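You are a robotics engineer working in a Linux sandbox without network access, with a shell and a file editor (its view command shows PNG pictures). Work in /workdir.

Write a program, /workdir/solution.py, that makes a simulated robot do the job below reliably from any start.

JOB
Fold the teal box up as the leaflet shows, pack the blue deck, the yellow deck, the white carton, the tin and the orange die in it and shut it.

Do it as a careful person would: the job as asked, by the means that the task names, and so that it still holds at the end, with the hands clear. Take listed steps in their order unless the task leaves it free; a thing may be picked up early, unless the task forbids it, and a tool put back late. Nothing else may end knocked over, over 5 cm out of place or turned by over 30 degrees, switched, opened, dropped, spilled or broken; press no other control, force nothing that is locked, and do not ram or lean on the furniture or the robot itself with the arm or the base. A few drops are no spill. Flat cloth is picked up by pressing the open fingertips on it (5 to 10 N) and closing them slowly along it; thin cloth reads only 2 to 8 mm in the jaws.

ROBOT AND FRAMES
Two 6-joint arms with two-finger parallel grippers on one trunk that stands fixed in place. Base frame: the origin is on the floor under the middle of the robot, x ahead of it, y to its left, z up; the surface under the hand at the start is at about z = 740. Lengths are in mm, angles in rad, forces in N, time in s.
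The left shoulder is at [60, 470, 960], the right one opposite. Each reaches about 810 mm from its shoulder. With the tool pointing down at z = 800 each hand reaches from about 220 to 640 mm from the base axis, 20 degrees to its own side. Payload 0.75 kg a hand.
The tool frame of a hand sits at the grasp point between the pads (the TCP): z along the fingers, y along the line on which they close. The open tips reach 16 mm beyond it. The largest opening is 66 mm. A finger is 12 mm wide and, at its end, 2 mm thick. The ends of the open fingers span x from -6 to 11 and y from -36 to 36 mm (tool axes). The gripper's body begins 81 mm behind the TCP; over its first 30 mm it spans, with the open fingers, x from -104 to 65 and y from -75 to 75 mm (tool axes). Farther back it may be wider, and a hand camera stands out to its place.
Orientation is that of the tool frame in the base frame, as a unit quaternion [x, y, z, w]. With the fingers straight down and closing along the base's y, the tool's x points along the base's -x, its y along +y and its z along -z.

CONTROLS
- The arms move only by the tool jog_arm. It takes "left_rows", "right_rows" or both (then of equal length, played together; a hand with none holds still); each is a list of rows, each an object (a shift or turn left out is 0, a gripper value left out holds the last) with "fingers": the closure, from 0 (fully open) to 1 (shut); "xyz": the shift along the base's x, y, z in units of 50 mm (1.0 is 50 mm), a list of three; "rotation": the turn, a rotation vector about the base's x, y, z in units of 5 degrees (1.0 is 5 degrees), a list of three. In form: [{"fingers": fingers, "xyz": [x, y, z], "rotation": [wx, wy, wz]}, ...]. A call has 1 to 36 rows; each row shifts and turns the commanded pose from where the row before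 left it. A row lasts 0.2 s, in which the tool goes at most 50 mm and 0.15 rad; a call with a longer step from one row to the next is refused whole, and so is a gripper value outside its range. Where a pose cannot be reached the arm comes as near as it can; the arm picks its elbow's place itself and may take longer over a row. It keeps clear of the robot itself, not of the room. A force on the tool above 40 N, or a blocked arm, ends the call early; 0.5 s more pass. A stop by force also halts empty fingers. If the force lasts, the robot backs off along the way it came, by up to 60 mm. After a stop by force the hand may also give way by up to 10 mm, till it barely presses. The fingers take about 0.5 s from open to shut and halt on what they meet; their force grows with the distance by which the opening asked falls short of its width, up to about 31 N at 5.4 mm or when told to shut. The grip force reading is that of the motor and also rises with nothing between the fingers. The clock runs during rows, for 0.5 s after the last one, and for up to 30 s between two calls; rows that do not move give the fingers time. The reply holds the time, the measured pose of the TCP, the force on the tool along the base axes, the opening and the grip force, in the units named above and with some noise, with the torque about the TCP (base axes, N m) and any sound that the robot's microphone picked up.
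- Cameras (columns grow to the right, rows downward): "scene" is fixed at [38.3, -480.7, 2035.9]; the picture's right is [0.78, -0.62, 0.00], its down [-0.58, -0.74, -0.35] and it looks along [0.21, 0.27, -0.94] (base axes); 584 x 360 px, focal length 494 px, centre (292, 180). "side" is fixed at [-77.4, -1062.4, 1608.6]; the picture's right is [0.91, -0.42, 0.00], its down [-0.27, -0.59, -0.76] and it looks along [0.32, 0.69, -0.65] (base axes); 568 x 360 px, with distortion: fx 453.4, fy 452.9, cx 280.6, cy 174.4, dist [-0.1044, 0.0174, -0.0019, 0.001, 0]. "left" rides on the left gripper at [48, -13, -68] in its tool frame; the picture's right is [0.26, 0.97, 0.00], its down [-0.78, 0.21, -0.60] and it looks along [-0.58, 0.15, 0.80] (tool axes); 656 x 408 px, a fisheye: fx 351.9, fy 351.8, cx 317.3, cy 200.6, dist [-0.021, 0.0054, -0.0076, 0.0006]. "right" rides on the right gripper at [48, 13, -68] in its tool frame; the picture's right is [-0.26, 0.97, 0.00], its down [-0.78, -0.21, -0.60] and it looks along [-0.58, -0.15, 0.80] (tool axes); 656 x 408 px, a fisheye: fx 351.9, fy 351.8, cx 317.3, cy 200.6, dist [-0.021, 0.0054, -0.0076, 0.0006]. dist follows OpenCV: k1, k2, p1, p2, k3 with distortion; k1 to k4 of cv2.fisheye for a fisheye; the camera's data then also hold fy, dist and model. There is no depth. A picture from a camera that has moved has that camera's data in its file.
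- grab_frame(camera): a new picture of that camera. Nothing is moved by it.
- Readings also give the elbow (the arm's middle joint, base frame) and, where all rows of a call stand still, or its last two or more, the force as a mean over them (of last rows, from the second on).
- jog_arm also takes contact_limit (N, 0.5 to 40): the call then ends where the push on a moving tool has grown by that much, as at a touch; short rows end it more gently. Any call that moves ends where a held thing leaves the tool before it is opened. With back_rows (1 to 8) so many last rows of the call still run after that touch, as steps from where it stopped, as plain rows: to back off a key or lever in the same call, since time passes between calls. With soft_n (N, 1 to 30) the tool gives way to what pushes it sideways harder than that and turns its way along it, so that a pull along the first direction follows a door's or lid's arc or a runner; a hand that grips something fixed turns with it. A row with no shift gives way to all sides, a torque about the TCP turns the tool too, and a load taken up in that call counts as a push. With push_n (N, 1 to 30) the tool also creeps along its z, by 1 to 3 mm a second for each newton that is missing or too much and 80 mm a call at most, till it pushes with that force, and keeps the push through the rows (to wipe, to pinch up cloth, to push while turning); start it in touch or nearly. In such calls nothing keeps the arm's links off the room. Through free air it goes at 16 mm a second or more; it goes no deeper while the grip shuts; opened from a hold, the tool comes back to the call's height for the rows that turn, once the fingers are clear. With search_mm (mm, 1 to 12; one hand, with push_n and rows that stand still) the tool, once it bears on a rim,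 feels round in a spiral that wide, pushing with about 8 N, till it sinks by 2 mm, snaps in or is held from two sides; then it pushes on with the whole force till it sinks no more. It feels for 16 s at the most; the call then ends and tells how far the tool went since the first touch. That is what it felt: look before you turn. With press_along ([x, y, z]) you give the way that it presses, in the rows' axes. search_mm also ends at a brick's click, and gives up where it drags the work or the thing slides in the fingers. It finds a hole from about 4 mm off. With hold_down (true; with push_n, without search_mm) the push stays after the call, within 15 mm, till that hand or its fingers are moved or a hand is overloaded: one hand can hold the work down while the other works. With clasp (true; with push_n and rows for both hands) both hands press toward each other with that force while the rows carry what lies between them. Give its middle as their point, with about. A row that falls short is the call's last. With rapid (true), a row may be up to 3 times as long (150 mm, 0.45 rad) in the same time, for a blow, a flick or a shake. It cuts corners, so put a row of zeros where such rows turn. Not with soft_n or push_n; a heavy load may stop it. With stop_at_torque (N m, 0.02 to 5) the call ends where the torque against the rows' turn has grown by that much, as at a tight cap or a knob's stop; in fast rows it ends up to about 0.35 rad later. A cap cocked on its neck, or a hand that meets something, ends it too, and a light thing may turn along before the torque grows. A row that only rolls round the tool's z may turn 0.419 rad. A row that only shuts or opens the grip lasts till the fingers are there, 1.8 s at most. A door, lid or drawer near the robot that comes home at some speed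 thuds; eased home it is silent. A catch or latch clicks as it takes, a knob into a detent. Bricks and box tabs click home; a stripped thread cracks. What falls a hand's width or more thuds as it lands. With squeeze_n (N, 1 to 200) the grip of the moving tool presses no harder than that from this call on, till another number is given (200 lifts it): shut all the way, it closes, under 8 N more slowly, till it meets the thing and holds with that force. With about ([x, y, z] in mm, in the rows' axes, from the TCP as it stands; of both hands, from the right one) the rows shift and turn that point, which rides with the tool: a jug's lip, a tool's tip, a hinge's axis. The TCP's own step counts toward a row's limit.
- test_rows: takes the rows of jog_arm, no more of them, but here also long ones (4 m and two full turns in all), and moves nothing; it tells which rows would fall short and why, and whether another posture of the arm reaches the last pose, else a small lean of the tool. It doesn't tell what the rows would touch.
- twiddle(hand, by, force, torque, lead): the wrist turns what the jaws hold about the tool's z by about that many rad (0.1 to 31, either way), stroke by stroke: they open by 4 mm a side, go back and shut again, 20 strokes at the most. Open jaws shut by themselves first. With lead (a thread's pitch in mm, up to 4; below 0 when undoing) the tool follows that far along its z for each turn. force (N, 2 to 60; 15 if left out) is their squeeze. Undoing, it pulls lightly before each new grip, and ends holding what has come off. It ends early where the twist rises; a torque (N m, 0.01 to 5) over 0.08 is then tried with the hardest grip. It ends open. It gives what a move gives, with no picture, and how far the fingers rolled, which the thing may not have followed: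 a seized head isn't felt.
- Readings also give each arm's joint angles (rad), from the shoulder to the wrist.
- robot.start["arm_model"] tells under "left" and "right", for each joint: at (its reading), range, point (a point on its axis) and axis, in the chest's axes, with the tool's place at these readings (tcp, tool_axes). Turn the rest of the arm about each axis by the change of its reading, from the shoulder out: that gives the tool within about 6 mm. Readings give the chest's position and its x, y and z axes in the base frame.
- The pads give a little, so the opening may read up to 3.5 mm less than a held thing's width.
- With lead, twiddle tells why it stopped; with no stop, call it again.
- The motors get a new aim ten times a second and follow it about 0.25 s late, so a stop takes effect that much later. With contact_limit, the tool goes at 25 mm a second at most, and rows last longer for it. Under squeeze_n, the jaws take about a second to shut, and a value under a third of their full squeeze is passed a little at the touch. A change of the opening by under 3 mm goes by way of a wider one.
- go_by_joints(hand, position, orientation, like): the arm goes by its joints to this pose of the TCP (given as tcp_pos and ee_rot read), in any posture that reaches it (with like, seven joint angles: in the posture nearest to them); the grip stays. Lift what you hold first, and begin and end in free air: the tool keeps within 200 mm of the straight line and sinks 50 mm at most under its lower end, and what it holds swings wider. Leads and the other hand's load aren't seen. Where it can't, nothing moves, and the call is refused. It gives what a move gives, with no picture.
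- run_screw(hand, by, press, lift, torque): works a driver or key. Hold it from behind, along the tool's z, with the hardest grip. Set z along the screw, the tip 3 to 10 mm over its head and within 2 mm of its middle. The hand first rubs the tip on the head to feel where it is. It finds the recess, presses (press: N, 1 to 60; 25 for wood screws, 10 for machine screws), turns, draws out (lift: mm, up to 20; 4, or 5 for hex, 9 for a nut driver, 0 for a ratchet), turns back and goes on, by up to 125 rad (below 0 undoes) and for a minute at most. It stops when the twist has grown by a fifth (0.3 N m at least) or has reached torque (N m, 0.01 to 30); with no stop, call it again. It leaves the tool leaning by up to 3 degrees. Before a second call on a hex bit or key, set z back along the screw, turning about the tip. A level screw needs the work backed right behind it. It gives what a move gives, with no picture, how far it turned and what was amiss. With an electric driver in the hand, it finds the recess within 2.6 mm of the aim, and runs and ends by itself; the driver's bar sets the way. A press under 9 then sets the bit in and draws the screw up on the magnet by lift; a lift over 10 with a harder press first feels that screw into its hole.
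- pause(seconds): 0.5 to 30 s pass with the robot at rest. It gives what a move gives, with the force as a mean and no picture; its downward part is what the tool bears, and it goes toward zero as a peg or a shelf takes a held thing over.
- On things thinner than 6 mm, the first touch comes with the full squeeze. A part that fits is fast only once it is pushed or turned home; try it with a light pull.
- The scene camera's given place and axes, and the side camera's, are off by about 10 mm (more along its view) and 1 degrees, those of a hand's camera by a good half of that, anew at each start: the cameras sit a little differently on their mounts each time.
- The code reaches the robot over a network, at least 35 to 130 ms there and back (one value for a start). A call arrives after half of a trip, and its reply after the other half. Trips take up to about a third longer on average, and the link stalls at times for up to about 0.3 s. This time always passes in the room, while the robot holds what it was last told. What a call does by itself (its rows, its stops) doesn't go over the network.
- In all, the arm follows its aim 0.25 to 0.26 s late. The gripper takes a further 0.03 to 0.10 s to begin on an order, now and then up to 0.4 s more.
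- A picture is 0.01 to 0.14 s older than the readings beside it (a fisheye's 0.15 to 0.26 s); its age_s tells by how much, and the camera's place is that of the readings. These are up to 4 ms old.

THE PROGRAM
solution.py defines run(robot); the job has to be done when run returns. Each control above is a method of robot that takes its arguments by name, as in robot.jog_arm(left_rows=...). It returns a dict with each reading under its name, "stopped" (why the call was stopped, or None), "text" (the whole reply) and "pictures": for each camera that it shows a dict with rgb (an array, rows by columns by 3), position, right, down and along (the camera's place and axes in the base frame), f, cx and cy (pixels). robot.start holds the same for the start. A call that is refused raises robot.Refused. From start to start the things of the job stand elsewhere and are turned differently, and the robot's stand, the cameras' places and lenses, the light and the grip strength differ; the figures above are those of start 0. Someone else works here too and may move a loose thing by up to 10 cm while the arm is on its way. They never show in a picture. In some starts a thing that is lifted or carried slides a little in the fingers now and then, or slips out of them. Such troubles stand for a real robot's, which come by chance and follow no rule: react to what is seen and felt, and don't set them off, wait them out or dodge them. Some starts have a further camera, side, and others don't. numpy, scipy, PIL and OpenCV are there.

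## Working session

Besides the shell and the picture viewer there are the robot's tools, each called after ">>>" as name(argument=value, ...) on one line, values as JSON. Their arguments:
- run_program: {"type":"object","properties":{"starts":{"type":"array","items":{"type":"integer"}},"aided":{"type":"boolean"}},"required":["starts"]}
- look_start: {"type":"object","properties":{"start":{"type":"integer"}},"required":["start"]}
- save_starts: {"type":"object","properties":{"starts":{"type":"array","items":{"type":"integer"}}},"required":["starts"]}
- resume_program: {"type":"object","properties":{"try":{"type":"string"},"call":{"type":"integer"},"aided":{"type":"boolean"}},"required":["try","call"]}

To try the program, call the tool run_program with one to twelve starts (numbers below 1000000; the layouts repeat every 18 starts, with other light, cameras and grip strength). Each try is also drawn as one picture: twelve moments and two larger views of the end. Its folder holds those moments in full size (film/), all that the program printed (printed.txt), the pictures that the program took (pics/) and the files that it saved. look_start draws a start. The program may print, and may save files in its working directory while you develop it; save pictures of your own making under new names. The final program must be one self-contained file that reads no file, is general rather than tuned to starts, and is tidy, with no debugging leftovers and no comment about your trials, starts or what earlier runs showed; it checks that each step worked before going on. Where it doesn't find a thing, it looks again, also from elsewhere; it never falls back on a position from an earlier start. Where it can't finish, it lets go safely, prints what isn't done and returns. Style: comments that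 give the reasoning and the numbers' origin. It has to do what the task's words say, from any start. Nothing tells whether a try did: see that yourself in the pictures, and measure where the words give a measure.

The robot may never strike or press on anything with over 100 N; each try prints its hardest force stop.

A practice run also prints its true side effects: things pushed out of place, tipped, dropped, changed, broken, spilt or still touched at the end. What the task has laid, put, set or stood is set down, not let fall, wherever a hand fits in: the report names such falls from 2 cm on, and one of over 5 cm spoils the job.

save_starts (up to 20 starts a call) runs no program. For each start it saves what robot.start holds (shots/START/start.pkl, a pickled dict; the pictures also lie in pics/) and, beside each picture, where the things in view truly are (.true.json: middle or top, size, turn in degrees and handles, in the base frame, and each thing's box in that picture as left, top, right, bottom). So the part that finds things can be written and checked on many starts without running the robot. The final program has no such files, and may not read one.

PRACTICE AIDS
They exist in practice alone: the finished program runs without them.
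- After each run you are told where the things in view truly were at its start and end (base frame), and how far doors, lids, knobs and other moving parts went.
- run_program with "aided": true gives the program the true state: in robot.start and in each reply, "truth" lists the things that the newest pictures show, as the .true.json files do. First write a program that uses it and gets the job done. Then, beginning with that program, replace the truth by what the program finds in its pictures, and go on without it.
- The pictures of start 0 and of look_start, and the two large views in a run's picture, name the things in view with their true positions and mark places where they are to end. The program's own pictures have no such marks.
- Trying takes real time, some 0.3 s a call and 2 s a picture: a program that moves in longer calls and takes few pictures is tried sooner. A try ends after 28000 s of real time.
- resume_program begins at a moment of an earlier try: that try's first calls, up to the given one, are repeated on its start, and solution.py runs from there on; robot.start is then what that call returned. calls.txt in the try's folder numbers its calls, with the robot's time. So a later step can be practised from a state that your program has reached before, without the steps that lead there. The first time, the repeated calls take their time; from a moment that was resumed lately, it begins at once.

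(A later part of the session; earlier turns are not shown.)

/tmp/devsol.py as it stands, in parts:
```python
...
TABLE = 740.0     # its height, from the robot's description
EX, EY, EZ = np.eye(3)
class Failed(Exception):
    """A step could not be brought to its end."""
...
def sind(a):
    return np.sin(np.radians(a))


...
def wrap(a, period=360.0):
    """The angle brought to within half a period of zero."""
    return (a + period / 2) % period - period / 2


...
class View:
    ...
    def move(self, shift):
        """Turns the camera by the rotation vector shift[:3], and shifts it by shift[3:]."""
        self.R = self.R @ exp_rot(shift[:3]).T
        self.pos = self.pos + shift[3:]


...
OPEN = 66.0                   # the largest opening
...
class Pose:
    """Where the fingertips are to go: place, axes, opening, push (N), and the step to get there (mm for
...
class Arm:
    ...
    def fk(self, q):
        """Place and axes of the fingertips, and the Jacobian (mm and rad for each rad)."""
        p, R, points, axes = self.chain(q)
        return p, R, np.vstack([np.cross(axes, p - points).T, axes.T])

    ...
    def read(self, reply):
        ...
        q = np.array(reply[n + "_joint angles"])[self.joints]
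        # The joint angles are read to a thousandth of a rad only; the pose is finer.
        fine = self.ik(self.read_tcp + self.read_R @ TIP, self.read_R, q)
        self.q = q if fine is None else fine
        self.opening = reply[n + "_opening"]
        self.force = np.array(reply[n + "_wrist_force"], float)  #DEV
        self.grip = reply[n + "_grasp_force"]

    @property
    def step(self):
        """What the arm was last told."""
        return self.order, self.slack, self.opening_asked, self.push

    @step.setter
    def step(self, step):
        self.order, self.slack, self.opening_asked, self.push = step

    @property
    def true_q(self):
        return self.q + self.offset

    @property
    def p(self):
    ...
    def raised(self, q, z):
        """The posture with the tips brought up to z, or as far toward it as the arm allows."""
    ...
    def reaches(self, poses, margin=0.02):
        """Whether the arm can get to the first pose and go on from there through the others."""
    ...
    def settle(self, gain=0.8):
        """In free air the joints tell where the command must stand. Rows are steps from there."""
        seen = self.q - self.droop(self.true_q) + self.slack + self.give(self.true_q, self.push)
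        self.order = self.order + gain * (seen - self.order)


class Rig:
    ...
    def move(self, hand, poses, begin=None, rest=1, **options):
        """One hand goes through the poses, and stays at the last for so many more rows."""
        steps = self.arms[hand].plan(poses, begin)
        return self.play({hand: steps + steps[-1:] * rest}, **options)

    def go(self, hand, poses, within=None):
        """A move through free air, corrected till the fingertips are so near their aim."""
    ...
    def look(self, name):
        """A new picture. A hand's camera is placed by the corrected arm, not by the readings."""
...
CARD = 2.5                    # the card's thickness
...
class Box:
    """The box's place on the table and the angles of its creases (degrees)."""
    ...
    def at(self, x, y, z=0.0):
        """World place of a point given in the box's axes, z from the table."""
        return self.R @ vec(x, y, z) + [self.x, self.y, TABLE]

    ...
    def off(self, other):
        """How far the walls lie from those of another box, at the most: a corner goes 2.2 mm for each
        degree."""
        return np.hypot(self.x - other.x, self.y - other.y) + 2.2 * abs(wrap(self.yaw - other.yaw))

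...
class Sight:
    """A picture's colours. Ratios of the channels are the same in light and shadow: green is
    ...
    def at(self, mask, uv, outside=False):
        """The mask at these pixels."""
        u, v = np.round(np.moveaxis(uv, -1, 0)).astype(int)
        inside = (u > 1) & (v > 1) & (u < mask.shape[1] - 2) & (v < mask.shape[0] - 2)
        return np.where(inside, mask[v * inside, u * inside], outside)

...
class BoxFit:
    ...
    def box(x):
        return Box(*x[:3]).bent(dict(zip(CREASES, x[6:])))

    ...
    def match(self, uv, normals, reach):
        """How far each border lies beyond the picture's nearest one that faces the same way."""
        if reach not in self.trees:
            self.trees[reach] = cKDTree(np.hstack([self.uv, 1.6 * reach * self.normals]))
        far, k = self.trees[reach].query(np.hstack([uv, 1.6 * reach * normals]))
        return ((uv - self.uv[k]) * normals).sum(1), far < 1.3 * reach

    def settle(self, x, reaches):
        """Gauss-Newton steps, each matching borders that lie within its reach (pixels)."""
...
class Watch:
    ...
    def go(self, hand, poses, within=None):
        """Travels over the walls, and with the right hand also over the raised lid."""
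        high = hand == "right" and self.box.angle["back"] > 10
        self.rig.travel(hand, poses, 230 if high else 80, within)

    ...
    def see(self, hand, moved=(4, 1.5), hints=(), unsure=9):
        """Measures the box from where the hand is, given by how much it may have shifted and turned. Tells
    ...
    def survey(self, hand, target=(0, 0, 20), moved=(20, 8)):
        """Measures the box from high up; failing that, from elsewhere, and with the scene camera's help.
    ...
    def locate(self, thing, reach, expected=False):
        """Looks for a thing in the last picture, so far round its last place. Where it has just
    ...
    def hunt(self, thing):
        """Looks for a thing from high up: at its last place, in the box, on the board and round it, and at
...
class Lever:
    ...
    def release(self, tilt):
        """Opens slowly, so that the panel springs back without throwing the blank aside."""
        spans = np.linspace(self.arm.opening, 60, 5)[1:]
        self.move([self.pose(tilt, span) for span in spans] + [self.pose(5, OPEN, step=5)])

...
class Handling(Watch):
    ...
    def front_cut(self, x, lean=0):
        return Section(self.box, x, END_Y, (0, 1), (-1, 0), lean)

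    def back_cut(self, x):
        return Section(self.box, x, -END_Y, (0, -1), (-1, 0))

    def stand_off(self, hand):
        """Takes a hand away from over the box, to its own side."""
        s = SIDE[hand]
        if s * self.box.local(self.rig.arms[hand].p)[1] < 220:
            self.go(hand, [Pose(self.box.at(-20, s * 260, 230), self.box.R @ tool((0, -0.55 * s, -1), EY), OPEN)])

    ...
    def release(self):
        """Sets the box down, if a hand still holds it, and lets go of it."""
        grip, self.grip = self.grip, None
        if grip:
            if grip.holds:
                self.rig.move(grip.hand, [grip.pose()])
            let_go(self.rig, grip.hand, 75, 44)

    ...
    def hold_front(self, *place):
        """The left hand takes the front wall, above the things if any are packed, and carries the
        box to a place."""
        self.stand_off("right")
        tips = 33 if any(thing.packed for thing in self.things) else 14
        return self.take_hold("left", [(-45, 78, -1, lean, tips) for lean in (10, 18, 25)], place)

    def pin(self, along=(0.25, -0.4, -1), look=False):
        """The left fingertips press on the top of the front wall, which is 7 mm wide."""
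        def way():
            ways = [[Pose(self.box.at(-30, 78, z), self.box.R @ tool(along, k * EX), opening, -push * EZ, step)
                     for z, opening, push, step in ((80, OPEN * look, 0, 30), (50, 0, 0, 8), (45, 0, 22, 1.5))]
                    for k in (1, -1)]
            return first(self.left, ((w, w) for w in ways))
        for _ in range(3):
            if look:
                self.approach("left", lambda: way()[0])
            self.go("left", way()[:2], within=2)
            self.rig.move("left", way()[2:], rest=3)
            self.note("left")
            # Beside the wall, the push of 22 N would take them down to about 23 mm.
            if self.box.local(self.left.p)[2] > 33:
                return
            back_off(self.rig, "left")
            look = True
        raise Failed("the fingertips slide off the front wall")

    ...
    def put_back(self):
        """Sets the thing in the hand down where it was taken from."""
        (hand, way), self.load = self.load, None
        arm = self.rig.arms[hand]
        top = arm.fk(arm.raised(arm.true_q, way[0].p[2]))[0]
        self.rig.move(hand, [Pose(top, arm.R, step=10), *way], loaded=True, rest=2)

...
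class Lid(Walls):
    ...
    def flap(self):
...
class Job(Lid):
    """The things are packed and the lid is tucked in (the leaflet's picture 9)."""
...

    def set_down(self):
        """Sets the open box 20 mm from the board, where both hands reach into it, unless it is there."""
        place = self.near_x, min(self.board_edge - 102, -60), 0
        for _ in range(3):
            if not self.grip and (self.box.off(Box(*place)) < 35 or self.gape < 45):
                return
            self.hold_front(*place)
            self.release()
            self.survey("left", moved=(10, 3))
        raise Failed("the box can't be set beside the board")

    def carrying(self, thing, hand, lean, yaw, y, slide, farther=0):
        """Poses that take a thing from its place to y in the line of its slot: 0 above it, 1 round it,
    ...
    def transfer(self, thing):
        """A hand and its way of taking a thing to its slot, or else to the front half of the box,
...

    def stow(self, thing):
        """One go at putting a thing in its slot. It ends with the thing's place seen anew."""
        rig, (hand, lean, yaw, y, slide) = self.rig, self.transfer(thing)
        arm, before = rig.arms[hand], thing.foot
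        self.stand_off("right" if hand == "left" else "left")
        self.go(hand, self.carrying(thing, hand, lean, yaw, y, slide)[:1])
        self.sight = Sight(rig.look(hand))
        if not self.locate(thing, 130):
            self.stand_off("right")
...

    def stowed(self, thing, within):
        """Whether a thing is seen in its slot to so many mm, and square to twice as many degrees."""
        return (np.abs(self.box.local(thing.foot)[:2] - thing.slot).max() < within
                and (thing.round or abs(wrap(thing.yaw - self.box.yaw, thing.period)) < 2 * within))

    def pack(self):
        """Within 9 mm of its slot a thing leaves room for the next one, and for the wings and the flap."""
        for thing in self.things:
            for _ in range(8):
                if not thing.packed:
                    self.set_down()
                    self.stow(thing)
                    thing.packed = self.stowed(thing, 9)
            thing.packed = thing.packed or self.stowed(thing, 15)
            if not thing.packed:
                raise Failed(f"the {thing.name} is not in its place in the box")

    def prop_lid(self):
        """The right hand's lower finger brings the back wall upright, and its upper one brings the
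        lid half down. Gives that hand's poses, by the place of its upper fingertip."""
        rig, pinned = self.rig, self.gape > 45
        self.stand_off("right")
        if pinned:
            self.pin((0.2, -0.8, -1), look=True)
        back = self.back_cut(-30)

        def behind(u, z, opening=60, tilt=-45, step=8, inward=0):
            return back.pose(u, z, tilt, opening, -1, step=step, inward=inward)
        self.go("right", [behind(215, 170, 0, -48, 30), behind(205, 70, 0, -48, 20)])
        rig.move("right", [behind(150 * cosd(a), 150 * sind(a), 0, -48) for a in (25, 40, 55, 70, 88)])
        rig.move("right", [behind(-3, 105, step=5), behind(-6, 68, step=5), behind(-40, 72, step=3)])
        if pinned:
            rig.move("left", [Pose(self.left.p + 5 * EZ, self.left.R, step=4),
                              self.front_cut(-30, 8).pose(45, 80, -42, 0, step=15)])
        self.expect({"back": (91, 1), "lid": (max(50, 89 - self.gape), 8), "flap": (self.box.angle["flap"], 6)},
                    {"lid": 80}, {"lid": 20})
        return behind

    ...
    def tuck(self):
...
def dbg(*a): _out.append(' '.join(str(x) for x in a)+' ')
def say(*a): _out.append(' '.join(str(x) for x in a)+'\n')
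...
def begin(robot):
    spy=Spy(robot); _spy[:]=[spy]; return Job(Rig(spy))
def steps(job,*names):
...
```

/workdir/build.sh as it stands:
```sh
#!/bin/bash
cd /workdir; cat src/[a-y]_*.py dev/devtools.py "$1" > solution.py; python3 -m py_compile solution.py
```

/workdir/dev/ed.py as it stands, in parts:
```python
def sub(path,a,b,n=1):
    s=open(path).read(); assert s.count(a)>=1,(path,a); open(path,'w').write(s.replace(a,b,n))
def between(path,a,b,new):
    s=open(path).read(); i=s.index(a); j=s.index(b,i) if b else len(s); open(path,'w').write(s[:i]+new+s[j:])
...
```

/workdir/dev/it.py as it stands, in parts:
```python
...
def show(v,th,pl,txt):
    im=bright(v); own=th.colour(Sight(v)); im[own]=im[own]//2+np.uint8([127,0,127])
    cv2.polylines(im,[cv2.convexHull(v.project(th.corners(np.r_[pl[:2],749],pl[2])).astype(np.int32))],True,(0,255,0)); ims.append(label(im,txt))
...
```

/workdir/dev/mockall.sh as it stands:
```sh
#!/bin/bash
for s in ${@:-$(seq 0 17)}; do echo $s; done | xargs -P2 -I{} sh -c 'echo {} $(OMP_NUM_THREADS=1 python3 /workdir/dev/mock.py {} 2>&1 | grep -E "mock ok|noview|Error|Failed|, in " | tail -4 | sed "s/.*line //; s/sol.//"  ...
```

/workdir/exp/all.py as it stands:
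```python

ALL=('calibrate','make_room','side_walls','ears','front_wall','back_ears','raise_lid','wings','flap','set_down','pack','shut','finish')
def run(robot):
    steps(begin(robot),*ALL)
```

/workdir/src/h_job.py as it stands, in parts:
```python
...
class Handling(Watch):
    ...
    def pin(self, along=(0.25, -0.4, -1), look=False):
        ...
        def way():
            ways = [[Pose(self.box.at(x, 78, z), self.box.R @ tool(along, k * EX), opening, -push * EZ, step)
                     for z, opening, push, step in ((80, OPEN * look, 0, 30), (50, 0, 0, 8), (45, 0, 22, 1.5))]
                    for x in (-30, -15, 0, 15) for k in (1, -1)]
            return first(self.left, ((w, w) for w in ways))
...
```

```bash
cd /workdir; python3 - <<'E'
exec(open('/workdir/dev/ed.py').read())
sub(J,'''    def pin(self, along=(0.25, -0.4, -1), look=False):
        """The left fingertips press on the top of the front wall, which is 7 mm wide."""''',
'''    def pin(self, along=(0.25, -0.4, -1), spots=(-30,), look=False):
        """The left fingertips press on the top of the front wall, which is 7 mm wide, at the first of
        these spots along it that is in reach."""''')
sub(J,"for x in (-30, -15, 0, 15) for k in (1, -1)]","for x in spots for k in (1, -1)]")
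sub(J,"self.pin((0.2, -0.8, -1), look=True)","self.pin((0.2, -0.8, -1), range(-30, 21, 10), look=True)")
sub(J,'''    def set_down(self):''','''    @property
    def line(self):
        """The x in the box at which the hands work on the lid: by choice -30, for the sake of reach. Their
        wrists lie some 190 mm out to the sides, so a turned or near box would take them into the stand."""
        return -30 + 190 * abs(sind(self.box.yaw)) + max(0, self.near_x - self.box.x)

    def set_down(self):''')
sub(J,"self.box.off(Box(*place)) < 35 or","self.box.off(Box(*place)) < 22 or")
s=open(J).read()
i=s.index("    def prop_lid")
s=s[:i]+s[i:].replace("back_cut(-30)","back_cut(self.line)").replace("front_cut(-30, 8)","front_cut(self.line, 8)")
open(J,'w').write(s)
between(J,"    def stow(self, thing):","    def stowed(self",'''    def box_unmoved(self, hand):
        """Measures the box from close by, where little of it may show. It is taken to be where it was as
        long as half of the borders in view match."""
        return self.see(hand) or self.matched > 0.5

    def lower(self, thing, hand, *plan):
        """Sets the thing in the hand down in the box, as that is seen now, and tells whether it could. A
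        doubt counts only once for each thing, since the box is then checked from high up."""
        arm = self.rig.arms[hand]
        arm.settle()
        sure = self.box_unmoved(hand) or thing.balks
        way = self.carrying(thing, hand, *plan)[3:]
        if not sure or not arm.reaches(way, 0):
            return False
        self.rig.move(hand, way[:-1], loaded=True, rest=2)
        dbg('h%.0f' % (arm.p[2] - way[-2].p[2]))
        # On the box's floor the tips end within 5 mm of their aim. Higher up, something lies in the way.
        return arm.p[2] - way[-2].p[2] < 6.5 or thing.balks > 0

    def stow(self, thing):
        """One go at putting a thing in its slot. It ends with the thing's place seen anew."""
        rig, (hand, lean, yaw, y, slide) = self.rig, self.transfer(thing)
        arm, before = rig.arms[hand], thing.foot
        self.stand_off("right" if hand == "left" else "left")
        self.go(hand, self.carrying(thing, hand, lean, yaw, y, slide)[:1])
        self.sight = Sight(rig.look(hand))
        if not self.locate(thing, 130):
            self.stand_off("right")
            return self.hunt(thing)
        turned = 0 if thing.round else wrap(thing.yaw - yaw, thing.period)
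        plan = hand, lean, yaw + turned, y, slide
        way = self.carrying(thing, *plan)
        take = way[1]
        # A thing that lies elsewhere than was thought is looked at once more, from right above it.
        moved = np.linalg.norm(thing.foot - before) > 15 or abs(turned) > 20
        if moved or self.stowed(thing, 9) or not arm.reaches(way, 0):
            return
        dbg(*plan[:2])
        down = [Pose(take.p + up * EZ, take.R, take.opening, step=step) for up, step in ((50, 30), (30, 10))]
        rig.go(hand, down, within=2)
        rig.move(hand, [take])
        rig.move(hand, [Pose(take.p, take.R, 0)], rest=3, squeeze_n=200)
        dbg('w%.0f' % arm.opening)

        def holds():
            # The pads give by about 2 mm.
            return abs(arm.opening - thing.size[0] + 2) < 6 or 'MOCK' in globals()
        self.load = hand, [way[2], Pose(take.p + 6 * EZ, take.R, step=8), Pose(take.p, take.R, push=-3 * EZ, step=2)]
        balked = False
        if holds():
            rig.move(hand, way[2:4], loaded=True)
        if holds():
            balked = not self.lower(thing, *plan)
            if not balked:
                thing.foot, thing.yaw = self.box.at(thing.slot[0], y, CARD), self.box.yaw
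            elif holds():
                dbg('BALK')
                self.put_back()
        self.load = None
        # Between the packed things the fingers have room to open by 4 mm each.
        p, R, wide = arm.p, arm.R, min(arm.opening + 8, OPEN)
        top = arm.fk(arm.raised(arm.true_q, TABLE + 90))[0]
        rig.move(hand, [Pose(p, R, wide, step=2)] * 3 + [Pose((p + top) / 2, R, step=10), Pose(top, R, OPEN)])
        sure = self.box_unmoved(hand)
        if not self.locate(thing, 130, expected=True):
            self.stand_off("right")
            self.hunt(thing)
        thing.balks += balked
        if balked or not sure:
            self.check_packed()

''')
between(J,"    def pack(self):","    def prop_lid",'''    def check_packed(self):
        """Looks into the box from high up. A thing that is seen well off its slot has to be packed again."""
        self.stand_off("right")
        self.survey("left")
        for thing in self.things:
            if thing.packed:
                thing.foot, thing.yaw = self.box.at(*thing.slot, CARD), self.box.yaw
                self.locate(thing, 60, expected=True)
                thing.packed = self.stowed(thing, 15)

    def pack(self):
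        """Within 9 mm of its slot a thing leaves ample room for the next one, and for the wings and the
        flap. Where it can't be brought so near, 15 mm will just do."""
        while not all(thing.packed for thing in self.things):
            thing = next(thing for thing in self.things if not thing.packed)
            if thing.goes == 14:
                raise Failed(f"the {thing.name} is not in its place in the box")
            thing.goes += 1
            self.set_down()
            self.stow(thing)
            thing.packed = self.stowed(thing, 9 if thing.goes < 8 else 15)
            if all(thing.packed for thing in self.things):
                self.check_packed()

''')
E
./build.sh exp/all.py; cp solution.py dev/devsol.py; cat dev/mock.py | head -80; time dev/mockall.sh 0 4 16
```

```text
# dry run: perfect arms, truth for vision.  mock.py START
import sys,os,pickle,runpy,numpy as np,io,contextlib,json
os.makedirs('/tmp/mock',exist_ok=True); os.chdir('/tmp/mock')
G=runpy.run_path(os.environ.get('SOL','/workdir/solution.py')); G=G['run'].__globals__
s=int(sys.argv[1]); st=pickle.load(open(f'/workdir/shots/{s}/start.pkl','rb'))
th={}
for c in ['scene','side','left','right']:
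    for t in json.load(open(f'/workdir/shots/{s}/pics/000_{c}.true.json'))['things']: th[t['name']]=t
SUM=[0,0]
class Rb:
    start=st
    class Refused(Exception): pass
    def __getattr__(s,n):
        def f(**k):
            for h in('left','right'):
                rows=k.get(h+'_rows',[]); SUM[0]+=len(rows); SUM[1]+=sum(np.abs(r['xyz']).sum()+np.abs(r['rotation']).sum()+r['fingers'] for r in rows); assert len(rows)<=36
                for r in rows: assert np.linalg.norm(r['xyz'])<1 and np.linalg.norm(r['rotation'])*5<8.59,r
            return dict(stopped=None,text='',pictures={k['camera']:st['pictures'][k['camera']]} if 'camera' in k else {})
        return f
play=G['Rig'].play
def play2(self,plans,**o):
    r=play(self,plans,**o)
    for h in plans:
        a=self.arms[h]; a.q=a.order+a.droop(a.q)-a.slack-a.give(a.q,a.push); a.opening=a.opening_asked; a.grip=10
    return r
G['Rig'].play=play2; G['MOCK']=True; G['calibrate_mount']=lambda *a,**k:None; G['save']=lambda *a:None; G['Sight']=lambda v:None
W=G['Watch']
SH=np.array(eval(os.environ.get('SH','0,0')),float)
def cal(j):
    t=th['teal box']; j.box=G['Box'](*t['centre'][:2],G['wrap'](t['yaw']-180))
    j.board_edge=[2,14,4,8,158,-105,97,53,53,58,58,51,99,51,152,42,8,58][s]; j.table_edge=[232,230,182,232,282,226,182,182,230,186,286,186,186,186,182,186,286,190][s]
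    for t in j.things: u=th[t.name]; t.foot=np.r_[u['centre'][:2]+SH,749.]; t.yaw=u['yaw']
    j.board_edge+=SH[1]; j.table_edge+=SH[0]; j.box.x+=SH[0]; j.box.y+=SH[1]
    j.park('left'); j.park('right')
    c=th.get('red parts board',th['white carton'])['centre']; j.board=np.array([[c[0]+SH[0]+a,j.board_edge+b] for a in (-100,100) for b in (0,300)],float)
def mt(j):
    d=12-j.board_edge; j.board_edge+=d; j.board[:,1]+=d
    for t in j.things: t.foot[1]+=d
def mb(j):
    j.park('left'); j.park('right'); j.maps=getattr(j,'maps',0)+1
    if j.maps>1: j.board+=j.board_home-j.board.mean(0)
W.map_table=mt; W.map_board=mb
REAL={55:81,45:56,85:91}
def see(j,hand,*a,**k):
    for n,d in j.doubt.items():
        if d>=12 and 'side' not in n:
            a=j.box.angle[n]; j.box.angle[n]=72 if 'wing' in n and a==55 else 92 if 'back ear' in n and a>60 else REAL.get(a,a)
        j.doubt[n]=min(d,3)
    return True
W.calibrate=cal; W.see=see; W.locate=lambda *a,**k:True
vp=W.viewpoints
def vp2(j,h,t,d=330):
    r=list(vp(j,h,t,d))
    if not r: print('noview',h,t.round(),end=' ')
    return r
W.viewpoints=vp2
G['run'](Rb()); print('mock ok',SUM[0],'%.3f'%SUM[1])
0 mock ok 4043 4878.182
4 mock ok 4190 5063.746
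16 mock ok 4169 5035.151
real	0m16.896s
user	0m25.644s
sys	0m0.242s
```

```bash
cd /workdir; python3 - <<'E'
exec(open('/workdir/dev/ed.py').read())
sub(J,'''    def set_down(self):
        """Sets the open box 20 mm from the board, where both hands reach into it, unless it is there."""''','''    def set_down(self, within=35):
        """Sets the open box 20 mm from the board, where both hands reach into it, unless it is there
        to so many mm."""''')
sub(J,"self.box.off(Box(*place)) < 22 or","self.box.off(Box(*place)) < within or")
sub(J,"                self.set_down()\n                self.tuck()","                # Tucking needs more of both arms' reach than packing does.\n                self.set_down(22)\n                self.tuck()")
E
cat > exp/faults.py <<'E'

def run(robot):
    job=begin(robot); pick=int(abs(robot.start['left_tcp_pos'][0])*10+abs(robot.start['right_tcp_pos'][1])*10)%4
    def bump(dx,dy,yaw):
        old=job.box; say('BUMP',dx,dy,yaw); job.hold_front(old.x+dx,old.y+dy,old.yaw+yaw); job.release(); job.box=old
    def one(thing):
        for _ in range(8):
            if not thing.packed:
                job.set_down(); job.stow(thing); thing.packed=job.stowed(thing,9)
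    def faults(job):
        say('pick',pick)
        blue,yellow,carton,tin,die=job.things
        if pick%2==0:
            blue.slot=(4,-36); one(blue); blue.slot=(36,-36)
        else:
            one(blue); yellow.slot=(-36,-2); one(yellow); yellow.slot=(-36,-36)
        stow=Job.stow; done=[]
        def stow2(j,thing):
            if thing is (carton if pick%2==0 else die) and not done: done.append(1); bump(-12,-18,6)
            return stow(j,thing)
        Job.stow=stow2
    def after(job):
        job.set_down(8)
        bump(*[(-6,-2,5),(-6,-2,-5),(-10,-22,6),(15,-20,-6)][pick]); job.survey('left')
    steps(job,'calibrate','make_room','side_walls','ears','front_wall','back_ears','raise_lid','wings','flap','set_down',faults,'pack',after,'shut','finish')
E
./build.sh exp/faults.py; cp solution.py dev/devsol.py; time dev/mockall.sh
```

```text
0 mock ok 4168 5025.844
1 mock ok 4193 5045.262
2 mock ok 4213 5032.815
3 mock ok 4153 4966.647
4 mock ok 4295 5177.227
5 mock ok 4851 5891.902
6 mock ok 4236 5105.524
7 mock ok 4246 5107.936
8 mock ok 4229 5093.010
9 mock ok 4227 5093.446
10 mock ok 4273 5150.971
11 mock ok 4179 5087.763
12 mock ok 4237 5091.710
13 mock ok 4158 5056.069
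14 mock ok 4173 5073.087
15 mock ok 4153 4966.541
16 mock ok 4281 5154.645
17 mock ok 4236 5101.434
real	1m16.331s
user	2m28.102s
sys	0m1.020s
```

>>> run_program(starts=[4138,5004,5005,5007,5009,5012,5014,5019], aided=true)

```text
start 4138: the program ran to its end; ended at 1314 s after 486 calls; force stops 0; side effects: none; picture: runs/080_start4138/film.png
truly, at the start (base frame, mm): teal box middle [492.0, -250.0, 741.0], turned -160.0 degrees; blue deck middle [593.0, 156.0, 758.0], turned -87.0 degrees; teal box inside top [493.0, -251.0, 743.0], turned -160.0 degrees; yellow deck middle [593.0, 60.0, 758.0], turned -94.0 degrees; white carton middle [493.0, 60.0, 762.0], turned -85.0 degrees; tin middle [493.0, 156.0, 761.0], turned -90.0 degrees; orange die middle [403.0, 108.0, 761.0], turned -76.0 degrees; teal box right front ear middle [345.0, -191.0, 741.0], turned to -0.0 degrees (shut 90.0, open 0.0); teal box inner wall middle [440.0, -106.0, 741.0], turned to 0.0 degrees (shut 90.0, open 0.0); teal box wall top middle [449.0, -129.0, 741.0], turned to -0.0 degrees (shut 90.0, open 0.0); teal box front wall middle [457.0, -152.0, 741.0], turned to -0.0 degrees (shut 90.0, open 0.0); teal box right side middle [381.0, -290.0, 741.0], turned to 0.0 degrees (shut 90.0, open 0.0); teal box left front ear middle [567.0, -110.0, 741.0], turned to -0.0 degrees (shut 90.0, open 0.0); teal box right back ear middle [416.0, -386.0, 741.0], turned to 0.0 degrees (shut 90.0, open 0.0); teal box left side middle [603.0, -209.0, 741.0], turned to 0.0 degrees (shut 90.0, open 0.0); teal box back wall middle [527.0, -347.0, 741.0], turned to -0.0 degrees (shut 90.0, open 0.0)
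truly, at the end (base frame, mm): teal box middle [343.0, -86.0, 741.0], turned 176.0 degrees; blue deck middle [379.0, -129.0, 752.0], turned 178.0 degrees; teal box inside top [343.0, -87.0, 743.0], turned 176.0 degrees; yellow deck middle [309.0, -123.0, 752.0], turned 176.0 degrees; white carton middle [397.0, -64.0, 756.0], turned 175.0 degrees; tin middle [299.0, -57.0, 755.0], turned -121.0 degrees; orange die middle [348.0, -63.0, 755.0], turned -94.0 degrees
truly, parts that move: teal box right front ear turns from 90 (shut) to 0 (open) degrees: -0 at the start, -10.6 to 136 on the way, 89.5 at the end; teal box inner wall turns from 90 (shut) to 0 (open) degrees: 0 at the start, 0 to 109.5 on the way, 100.1 at the end; teal box wall top turns from 90 (shut) to 0 (open) degrees: -0 at the start, -0.1 to 97.6 on the way, 78.7 at the end; teal box front wall turns from 90 (shut) to 0 (open) degrees: -0 at the start, -0 to 91.4 on the way, 89.4 at the end; teal box right side turns from 90 (shut) to 0 (open) degrees: 0 at the start, 0 to 139.7 on the way, 89.6 at the end; teal box left front ear turns from 90 (shut) to 0 (open) degrees: -0 at the start, -10.4 to 128.7 on the way, 90.8 at the end; teal box right back ear turns from 90 (shut) to 0 (open) degrees: 0 at the start, -10.5 to 155.3 on the way, 89.5 at the end; teal box left side turns from 90 (shut) to 0 (open) degrees: 0 at the start, 0 to 141.1 on the way, 89 at the end

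start 5004: the program ran to its end; ended at 1377 s after 495 calls; force stops 0; side effects: none; picture: runs/080_start5004/film.png
truly, at the start (base frame, mm): teal box middle [360.0, -231.0, 741.0], turned -180.0 degrees; blue deck middle [529.0, 149.0, 758.0], turned -88.0 degrees; teal box inside top [360.0, -233.0, 743.0], turned -180.0 degrees; yellow deck middle [528.0, 53.0, 758.0], turned -95.0 degrees; white carton middle [428.0, 54.0, 762.0], turned -86.0 degrees; tin middle [429.0, 150.0, 761.0], turned -91.0 degrees; orange die middle [338.0, 103.0, 761.0], turned -77.0 degrees; red parts board middle [433.0, 102.0, 744.0], turned -91.0 degrees; teal box front wall middle [360.0, -128.0, 741.0], turned to -0.0 degrees (shut 90.0, open 0.0); teal box wall top middle [360.0, -103.0, 741.0], turned to -0.0 degrees (shut 90.0, open 0.0); teal box right front ear middle [242.0, -126.0, 741.0], turned to -0.0 degrees (shut 90.0, open 0.0); teal box right side middle [242.0, -231.0, 741.0], turned to 0.0 degrees (shut 90.0, open 0.0); teal box inner wall middle [360.0, -79.0, 741.0], turned to 0.0 degrees (shut 90.0, open 0.0); teal box back wall middle [360.0, -335.0, 741.0], turned to -0.0 degrees (shut 90.0, open 0.0); teal box left front ear middle [478.0, -126.0, 741.0], turned to -0.0 degrees (shut 90.0, open 0.0); teal box left side middle [478.0, -231.0, 741.0], turned to 0.0 degrees (shut 90.0, open 0.0)
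truly, at the end (base frame, mm): teal box middle [340.0, -96.0, 741.0], turned -180.0 degrees; blue deck middle [377.0, -131.0, 752.0], turned -180.0 degrees; teal box inside top [340.0, -98.0, 743.0], turned -180.0 degrees; yellow deck middle [309.0, -136.0, 752.0], turned -179.0 degrees; white carton middle [393.0, -66.0, 756.0], turned -180.0 degrees; tin middle [292.0, -64.0, 755.0], turned -120.0 degrees; orange die middle [343.0, -74.0, 755.0], turned -89.0 degrees
truly, parts that move: teal box front wall turns from 90 (shut) to 0 (open) degrees: -0 at the start, -0 to 90.7 on the way, 89.4 at the end; teal box wall top turns from 90 (shut) to 0 (open) degrees: -0 at the start, -0.1 to 96.8 on the way, 79.9 at the end; teal box right front ear turns from 90 (shut) to 0 (open) degrees: -0 at the start, -11.8 to 124.8 on the way, 89.5 at the end; teal box right side turns from 90 (shut) to 0 (open) degrees: 0 at the start, 0 to 140.2 on the way, 88.9 at the end; teal box inner wall turns from 90 (shut) to 0 (open) degrees: 0 at the start, 0 to 109 on the way, 99.1 at the end; teal box back wall turns from 90 (shut) to 0 (open) degrees: -0 at the start, -1 to 90.7 on the way, 89.2 at the end; teal box left front ear turns from 90 (shut) to 0 (open) degrees: -0 at the start, -9 to 127.6 on the way, 89.6 at the end; teal box left side turns from 90 (shut) to 0 (open) degrees: 0 at the start, 0 to 140.4 on the way, 88.9 at the end

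start 5005: the program ran to its end; ended at 1251 s after 456 calls; force stops 2, the hardest at 40 N; side effects: none; picture: runs/080_start5005/film.png
truly, at the start (base frame, mm): teal box middle [392.0, -216.0, 741.0], turned 156.0 degrees; blue deck middle [422.0, 70.0, 758.0], turned -176.0 degrees; teal box inside top [391.0, -218.0, 743.0], turned 156.0 degrees; yellow deck middle [326.0, 68.0, 758.0], turned 177.0 degrees; white carton middle [324.0, 168.0, 762.0], turned -174.0 degrees; tin middle [420.0, 170.0, 761.0], turned -179.0 degrees; orange die middle [370.0, 259.0, 761.0], turned -165.0 degrees; teal box right side middle [284.0, -168.0, 741.0], turned to 0.0 degrees (shut 90.0, open 0.0); teal box right front ear middle [327.0, -72.0, 741.0], turned to -0.0 degrees (shut 90.0, open 0.0); red parts board middle [372.0, 164.0, 744.0], turned -179.0 degrees; teal box front wall middle [434.0, -122.0, 741.0], turned to -0.0 degrees (shut 90.0, open 0.0); teal box wall top middle [444.0, -100.0, 741.0], turned to -0.0 degrees (shut 90.0, open 0.0); teal box right back ear middle [242.0, -262.0, 741.0], turned to 0.0 degrees (shut 90.0, open 0.0); teal box inner wall middle [454.0, -77.0, 741.0], turned to 0.0 degrees (shut 90.0, open 0.0); teal box back wall middle [349.0, -311.0, 741.0], turned to -0.0 degrees (shut 90.0, open 0.0); teal box left side middle [499.0, -265.0, 741.0], turned to 0.0 degrees (shut 90.0, open 0.0)
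truly, at the end (base frame, mm): teal box middle [363.0, -73.0, 741.0], turned -180.0 degrees; blue deck middle [375.0, -105.0, 752.0], turned 179.0 degrees; teal box inside top [363.0, -75.0, 743.0], turned -180.0 degrees; yellow deck middle [334.0, -97.0, 769.0], turned 89.0 degrees; white carton middle [324.0, 169.0, 762.0], turned -174.0 degrees; tin middle [420.0, 171.0, 761.0], turned -179.0 degrees; orange die middle [370.0, 260.0, 761.0], turned -165.0 degrees; teal box lid flap middle [365.0, -315.0, 871.0], turned to 55.8 degrees (shut 90.0, open 0.0); teal box right lid wing middle [272.0, -246.0, 826.0], turned to 89.9 degrees (shut 90.0, open 0.0); teal box lid middle [364.0, -253.0, 810.0], turned to -1.6 degrees (shut 90.0, open 0.0); teal box left lid wing middle [456.0, -245.0, 826.0], turned to 90.7 degrees (shut 90.0, open 0.0); red parts board middle [372.0, 165.0, 744.0], turned -179.0 degrees; teal box right back ear middle [291.0, -151.0, 763.0], turned to 91.3 degrees (shut 90.0, open 0.0); teal box back wall middle [364.0, -172.0, 754.0], turned to 36.2 degrees (shut 90.0, open 0.0); teal box left back ear middle [436.0, -152.0, 763.0], turned to 87.8 degrees (shut 90.0, open 0.0); teal box wall top middle [363.0, 5.0, 785.0], turned to 81.8 degrees (shut 90.0, open 0.0)
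truly, parts that move: teal box right side turns from 90 (shut) to 0 (open) degrees: 0 at the start, 0 to 139.4 on the way, 89.1 at the end; teal box right front ear turns from 90 (shut) to 0 (open) degrees: -0 at the start, -7 to 138.3 on the way, 89.5 at the end; teal box front wall turns from 90 (shut) to 0 (open) degrees: -0 at the start, -0 to 91.4 on the way, 89.4 at the end; teal box wall top turns from 90 (shut) to 0 (open) degrees: -0 at the start, -0.1 to 97.3 on the way, 81.8 at the end; teal box right back ear turns from 90 (shut) to 0 (open) degrees: 0 at the start, -7.3 to 155.5 on the way, 91.3 at the end; teal box inner wall turns from 90 (shut) to 0 (open) degrees: 0 at the start, 0 to 108.7 on the way, 97.2 at the end; teal box back wall turns from 90 (shut) to 0 (open) degrees: -0 at the start, -0.9 to 39.9 on the way, 36.2 at the end; teal box left side turns from 90 (shut) to 0 (open) degrees: 0 at the start, 0 to 140.4 on the way, 88.7 at the end
FAILED pack the yellow deck is not in its place in the box

start 5007: the program ran to its end; ended at 1308 s after 476 calls; force stops 1, the hardest at 40 N; side effects: none; picture: runs/080_start5007/film.png
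truly, at the start (base frame, mm): teal box middle [432.0, -218.0, 741.0], turned 163.0 degrees; blue deck middle [347.0, 252.0, 758.0], turned 4.0 degrees; teal box inside top [431.0, -219.0, 743.0], turned 163.0 degrees; yellow deck middle [443.0, 254.0, 758.0], turned -3.0 degrees; white carton middle [444.0, 154.0, 762.0], turned 6.0 degrees; tin middle [348.0, 152.0, 761.0], turned 1.0 degrees; orange die middle [397.0, 63.0, 761.0], turned 15.0 degrees; red parts board middle [396.0, 158.0, 744.0], turned 1.0 degrees; teal box right front ear middle [350.0, -82.0, 741.0], turned to -0.0 degrees (shut 90.0, open 0.0); teal box right side middle [319.0, -183.0, 741.0], turned to 0.0 degrees (shut 90.0, open 0.0); teal box front wall middle [462.0, -119.0, 741.0], turned to -0.0 degrees (shut 90.0, open 0.0); teal box wall top middle [470.0, -95.0, 741.0], turned to -0.0 degrees (shut 90.0, open 0.0); teal box inner wall middle [477.0, -72.0, 741.0], turned to 0.0 degrees (shut 90.0, open 0.0); teal box right back ear middle [289.0, -281.0, 741.0], turned to 0.0 degrees (shut 90.0, open 0.0); teal box back wall middle [401.0, -316.0, 741.0], turned to -0.0 degrees (shut 90.0, open 0.0); teal box left front ear middle [576.0, -152.0, 741.0], turned to -0.0 degrees (shut 90.0, open 0.0)
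truly, at the end (base frame, mm): teal box middle [348.0, -87.0, 741.0], turned -178.0 degrees; blue deck middle [387.0, -127.0, 752.0], turned 5.0 degrees; teal box inside top [348.0, -89.0, 743.0], turned -178.0 degrees; yellow deck middle [320.0, -130.0, 752.0], turned -1.0 degrees; white carton middle [399.0, -59.0, 756.0], turned 5.0 degrees; tin middle [303.0, -57.0, 755.0], turned -27.0 degrees; orange die middle [352.0, -62.0, 755.0], turned 2.0 degrees
truly, parts that move: teal box right front ear turns from 90 (shut) to 0 (open) degrees: -0 at the start, -7.7 to 135.4 on the way, 89.5 at the end; teal box right side turns from 90 (shut) to 0 (open) degrees: 0 at the start, 0 to 139.8 on the way, 89.1 at the end; teal box front wall turns from 90 (shut) to 0 (open) degrees: -0 at the start, -0 to 91.5 on the way, 89.4 at the end; teal box wall top turns from 90 (shut) to 0 (open) degrees: -0 at the start, -0 to 97 on the way, 79.1 at the end; teal box inner wall turns from 90 (shut) to 0 (open) degrees: 0 at the start, 0 to 109.4 on the way, 99.7 at the end; teal box right back ear turns from 90 (shut) to 0 (open) degrees: 0 at the start, -8 to 154.3 on the way, 89.3 at the end; teal box back wall turns from 90 (shut) to 0 (open) degrees: -0 at the start, -1 to 90.6 on the way, 87.2 at the end; teal box left front ear turns from 90 (shut) to 0 (open) degrees: -0 at the start, -9.7 to 132.1 on the way, 90.2 at the end

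start 5009: the program ran to its end; ended at 1527 s after 551 calls; force stops 0; side effects: goods board was pushed out of place; picture: runs/080_start5009/film.png
truly, at the start (base frame, mm): teal box middle [368.0, -314.0, 741.0], turned -178.0 degrees; blue deck middle [468.0, -48.0, 758.0], turned -175.0 degrees; teal box inside top [368.0, -316.0, 743.0], turned -178.0 degrees; yellow deck middle [372.0, -52.0, 758.0], turned 178.0 degrees; white carton middle [368.0, 48.0, 762.0], turned -173.0 degrees; tin middle [464.0, 52.0, 761.0], turned -178.0 degrees; orange die middle [412.0, 140.0, 761.0], turned -164.0 degrees; teal box front wall middle [364.0, -211.0, 741.0], turned to -0.0 degrees (shut 90.0, open 0.0); teal box left side middle [486.0, -309.0, 741.0], turned to 0.0 degrees (shut 90.0, open 0.0); teal box wall top middle [363.0, -186.0, 741.0], turned to -0.0 degrees (shut 90.0, open 0.0); teal box left front ear middle [481.0, -204.0, 741.0], turned to -0.0 degrees (shut 90.0, open 0.0); teal box inner wall middle [362.0, -162.0, 741.0], turned to 0.0 degrees (shut 90.0, open 0.0); teal box back wall middle [372.0, -417.0, 741.0], turned to -0.0 degrees (shut 90.0, open 0.0); red parts board middle [416.0, 45.0, 744.0], turned -178.0 degrees; teal box right side middle [250.0, -319.0, 741.0], turned to 0.0 degrees (shut 90.0, open 0.0); teal box left back ear middle [490.0, -412.0, 741.0], turned to 0.0 degrees (shut 90.0, open 0.0)
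truly, at the end (base frame, mm): teal box middle [354.0, -103.0, 741.0], turned -176.0 degrees; blue deck middle [395.0, -136.0, 752.0], turned -174.0 degrees; teal box inside top [354.0, -105.0, 743.0], turned -176.0 degrees; yellow deck middle [322.0, -137.0, 752.0], turned -176.0 degrees; white carton middle [410.0, -70.0, 765.0], turned -177.0 degrees; tin middle [309.0, -78.0, 755.0], turned 152.0 degrees; orange die middle [358.0, -76.0, 755.0], turned -178.0 degrees; teal box lid flap middle [372.0, -347.0, 868.0], turned to 55.7 degrees (shut 90.0, open 0.0); teal box right lid wing middle [274.0, -284.0, 824.0], turned to 86.8 degrees (shut 90.0, open 0.0); teal box lid middle [367.0, -283.0, 808.0], turned to -1.6 degrees (shut 90.0, open 0.0); teal box left lid wing middle [459.0, -270.0, 824.0], turned to 87.8 degrees (shut 90.0, open 0.0); teal box right back ear middle [287.0, -185.0, 763.0], turned to 92.4 degrees (shut 90.0, open 0.0); teal box back wall middle [361.0, -202.0, 754.0], turned to 35.0 degrees (shut 90.0, open 0.0); red parts board middle [414.0, 159.0, 744.0], turned 179.0 degrees; teal box left back ear middle [432.0, -176.0, 763.0], turned to 88.8 degrees (shut 90.0, open 0.0); teal box wall top middle [348.0, -25.0, 785.0], turned to 80.0 degrees (shut 90.0, open 0.0)
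truly, parts that move: teal box front wall turns from 90 (shut) to 0 (open) degrees: -0 at the start, -0 to 91.5 on the way, 89.4 at the end; teal box left side turns from 90 (shut) to 0 (open) degrees: 0 at the start, 0 to 140.2 on the way, 88.6 at the end; teal box wall top turns from 90 (shut) to 0 (open) degrees: -0 at the start, -0.1 to 96.9 on the way, 80 at the end; teal box left front ear turns from 90 (shut) to 0 (open) degrees: -0 at the start, -8.6 to 127.1 on the way, 89.5 at the end; teal box inner wall turns from 90 (shut) to 0 (open) degrees: 0 at the start, 0 to 110.3 on the way, 98.9 at the end; teal box back wall turns from 90 (shut) to 0 (open) degrees: -0 at the start, -1.2 to 39 on the way, 35 at the end; teal box right side turns from 90 (shut) to 0 (open) degrees: 0 at the start, 0 to 139.6 on the way, 89.2 at the end; teal box left back ear turns from 90 (shut) to 0 (open) degrees: 0 at the start, -8.9 to 150.2 on the way, 88.8 at the end
FAILED pack the white carton is not in its place in the box

start 5012: the program ran to its end; ended at 1425 s after 526 calls; force stops 0; side effects: none; picture: runs/080_start5012/film.png
truly, at the start (base frame, mm): teal box middle [404.0, -155.0, 741.0], turned -165.0 degrees; blue deck middle [535.0, 201.0, 758.0], turned -88.0 degrees; teal box inside top [404.0, -157.0, 743.0], turned -165.0 degrees; yellow deck middle [534.0, 105.0, 758.0], turned -95.0 degrees; white carton middle [434.0, 106.0, 762.0], turned -86.0 degrees; tin middle [435.0, 202.0, 761.0], turned -91.0 degrees; orange die middle [344.0, 155.0, 761.0], turned -77.0 degrees; red parts board middle [439.0, 154.0, 744.0], turned -91.0 degrees; teal box inner wall middle [364.0, -8.0, 741.0], turned to 0.0 degrees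 (shut 90.0, open 0.0); teal box wall top middle [371.0, -31.0, 741.0], turned to -0.0 degrees (shut 90.0, open 0.0); teal box right side middle [290.0, -186.0, 741.0], turned to 0.0 degrees (shut 90.0, open 0.0); teal box left front ear middle [491.0, -23.0, 741.0], turned to -0.0 degrees (shut 90.0, open 0.0); teal box right front ear middle [263.0, -84.0, 741.0], turned to -0.0 degrees (shut 90.0, open 0.0); teal box front wall middle [377.0, -55.0, 741.0], turned to -0.0 degrees (shut 90.0, open 0.0); teal box right back ear middle [317.0, -285.0, 741.0], turned to 0.0 degrees (shut 90.0, open 0.0); teal box back wall middle [431.0, -255.0, 741.0], turned to -0.0 degrees (shut 90.0, open 0.0)
truly, at the end (base frame, mm): teal box middle [338.0, -59.0, 741.0], turned -176.0 degrees; blue deck middle [379.0, -96.0, 752.0], turned -177.0 degrees; teal box inside top [338.0, -61.0, 743.0], turned -176.0 degrees; yellow deck middle [309.0, -102.0, 752.0], turned -179.0 degrees; white carton middle [388.0, -25.0, 756.0], turned -176.0 degrees; tin middle [292.0, -37.0, 755.0], turned -115.0 degrees; orange die middle [340.0, -33.0, 755.0], turned -89.0 degrees
truly, parts that move: teal box inner wall turns from 90 (shut) to 0 (open) degrees: 0 at the start, 0 to 108.9 on the way, 99.9 at the end; teal box wall top turns from 90 (shut) to 0 (open) degrees: -0 at the start, -0.1 to 97.5 on the way, 79 at the end; teal box right side turns from 90 (shut) to 0 (open) degrees: 0 at the start, 0 to 139.8 on the way, 88.9 at the end; teal box left front ear turns from 90 (shut) to 0 (open) degrees: -0 at the start, -9.2 to 133.1 on the way, 89.7 at the end; teal box right front ear turns from 90 (shut) to 0 (open) degrees: -0 at the start, -7.7 to 131.3 on the way, 89.5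 at the end; teal box front wall turns from 90 (shut) to 0 (open) degrees: -0 at the start, -0 to 91.5 on the way, 89.4 at the end; teal box right back ear turns from 90 (shut) to 0 (open) degrees: 0 at the start, -8 to 154.6 on the way, 89.7 at the end; teal box back wall turns from 90 (shut) to 0 (open) degrees: -0 at the start, -1.5 to 90.7 on the way, 90.2 at the end

start 5014: the program ran to its end; ended at 1359 s after 513 calls; force stops 1, the hardest at 40 N; side effects: none; picture: runs/080_start5014/film.png
truly, at the start (base frame, mm): teal box middle [450.0, -134.0, 741.0], turned -172.0 degrees; blue deck middle [593.0, 206.0, 758.0], turned -87.0 degrees; teal box inside top [451.0, -136.0, 743.0], turned -172.0 degrees; yellow deck middle [593.0, 110.0, 758.0], turned -94.0 degrees; white carton middle [493.0, 110.0, 762.0], turned -85.0 degrees; tin middle [493.0, 206.0, 761.0], turned -90.0 degrees; orange die middle [403.0, 158.0, 761.0], turned -76.0 degrees; teal box right side middle [333.0, -152.0, 741.0], turned to 0.0 degrees (shut 90.0, open 0.0); teal box right front ear middle [318.0, -47.0, 741.0], turned to -0.0 degrees (shut 90.0, open 0.0); teal box right back ear middle [348.0, -253.0, 741.0], turned to 0.0 degrees (shut 90.0, open 0.0); teal box front wall middle [435.0, -32.0, 741.0], turned to -0.0 degrees (shut 90.0, open 0.0); red parts board middle [498.0, 158.0, 744.0], turned -90.0 degrees; teal box wall top middle [432.0, -8.0, 741.0], turned to -0.0 degrees (shut 90.0, open 0.0); teal box back wall middle [465.0, -237.0, 741.0], turned to -0.0 degrees (shut 90.0, open 0.0); teal box inner wall middle [428.0, 17.0, 741.0], turned to 0.0 degrees (shut 90.0, open 0.0); teal box right lid wing middle [373.0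, -352.0, 741.0], turned to 0.0 degrees (shut 90.0, open 0.0)
truly, at the end (base frame, mm): teal box middle [339.0, -63.0, 741.0], turned 179.0 degrees; blue deck middle [377.0, -104.0, 752.0], turned -179.0 degrees; teal box inside top [339.0, -65.0, 743.0], turned 179.0 degrees; yellow deck middle [305.0, -103.0, 752.0], turned 178.0 degrees; white carton middle [390.0, -34.0, 756.0], turned 179.0 degrees; tin middle [295.0, -34.0, 755.0], turned -120.0 degrees; orange die middle [343.0, -39.0, 755.0], turned -90.0 degrees
truly, parts that move: teal box right side turns from 90 (shut) to 0 (open) degrees: 0 at the start, 0 to 139.5 on the way, 89.1 at the end; teal box right front ear turns from 90 (shut) to 0 (open) degrees: -0 at the start, -9.2 to 136 on the way, 89.5 at the end; teal box right back ear turns from 90 (shut) to 0 (open) degrees: 0 at the start, -9.2 to 154 on the way, 89.8 at the end; teal box front wall turns from 90 (shut) to 0 (open) degrees: -0 at the start, -0 to 91.4 on the way, 89.4 at the end; teal box wall top turns from 90 (shut) to 0 (open) degrees: -0 at the start, -0 to 97.2 on the way, 81.8 at the end; teal box back wall turns from 90 (shut) to 0 (open) degrees: -0 at the start, -1.3 to 90.7 on the way, 90.3 at the end; teal box inner wall turns from 90 (shut) to 0 (open) degrees: 0 at the start, 0 to 109 on the way, 97.1 at the end; teal box right lid wing turns from 90 (shut) to 0 (open) degrees: 0 at the start, -0.3 to 160 on the way, 91.1 at the end

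start 5019: the program ran to its end; ended at 1348 s after 511 calls; force stops 1, the hardest at 40 N; side effects: none; picture: runs/080_start5019/film.png
truly, at the start (base frame, mm): teal box middle [356.0, -189.0, 741.0], turned 145.0 degrees; blue deck middle [301.0, 286.0, 758.0], turned 4.0 degrees; teal box inside top [355.0, -190.0, 743.0], turned 145.0 degrees; yellow deck middle [397.0, 288.0, 758.0], turned -3.0 degrees; white carton middle [399.0, 188.0, 762.0], turned 6.0 degrees; tin middle [303.0, 186.0, 761.0], turned 1.0 degrees; orange die middle [353.0, 97.0, 761.0], turned 15.0 degrees; red parts board middle [351.0, 192.0, 744.0], turned 1.0 degrees; teal box right front ear middle [319.0, -35.0, 741.0], turned to 0.0 degrees (shut 90.0, open 0.0); teal box right side middle [259.0, -122.0, 741.0], turned to 0.0 degrees (shut 90.0, open 0.0); teal box front wall middle [415.0, -104.0, 741.0], turned to -0.0 degrees (shut 90.0, open 0.0); red t-shirt middle [640.0, 374.0, 776.0]; teal box wall top middle [429.0, -83.0, 741.0], turned to -0.0 degrees (shut 90.0, open 0.0); teal box inner wall middle [443.0, -63.0, 741.0], turned to 0.0 degrees (shut 90.0, open 0.0); teal box right back ear middle [201.0, -206.0, 741.0], turned to 0.0 degrees (shut 90.0, open 0.0); white wash tub middle [648.0, 378.0, 762.0], turned 90.0 degrees
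truly, at the end (base frame, mm): teal box middle [339.0, -60.0, 741.0], turned 176.0 degrees; blue deck middle [375.0, -101.0, 752.0], turned -4.0 degrees; teal box inside top [339.0, -61.0, 743.0], turned 176.0 degrees; yellow deck middle [301.0, -94.0, 752.0], turned -3.0 degrees; white carton middle [397.0, -29.0, 756.0], turned -3.0 degrees; tin middle [296.0, -27.0, 755.0], turned -32.0 degrees; yellow t-shirt middle [656.0, -634.0, 776.0]; blue wash tub middle [648.0, -638.0, 762.0], turned 90.0 degrees
truly, parts that move: teal box right front ear turns from 90 (shut) to 0 (open) degrees: 0 at the start, -7.9 to 134.2 on the way, 89.5 at the end; teal box right side turns from 90 (shut) to 0 (open) degrees: 0 at the start, 0 to 139.5 on the way, 89.6 at the end; teal box front wall turns from 90 (shut) to 0 (open) degrees: -0 at the start, -0 to 90.8 on the way, 89.4 at the end; teal box wall top turns from 90 (shut) to 0 (open) degrees: -0 at the start, -0 to 97.1 on the way, 79.6 at the end; teal box inner wall turns from 90 (shut) to 0 (open) degrees: 0 at the start, 0 to 109.6 on the way, 99.3 at the end; teal box right back ear turns from 90 (shut) to 0 (open) degrees: 0 at the start, -7.8 to 154 on the way, 90.2 at the end; teal box left lid wing turns from 90 (shut) to 0 (open) degrees: 0 at the start, 0 to 159.8 on the way, 89.6 at the end; teal box lid flap turns from 90 (shut) to 0 (open) degrees: 0 at the start, -11.6 to 127.6 on the way, 85.1 at the end
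```

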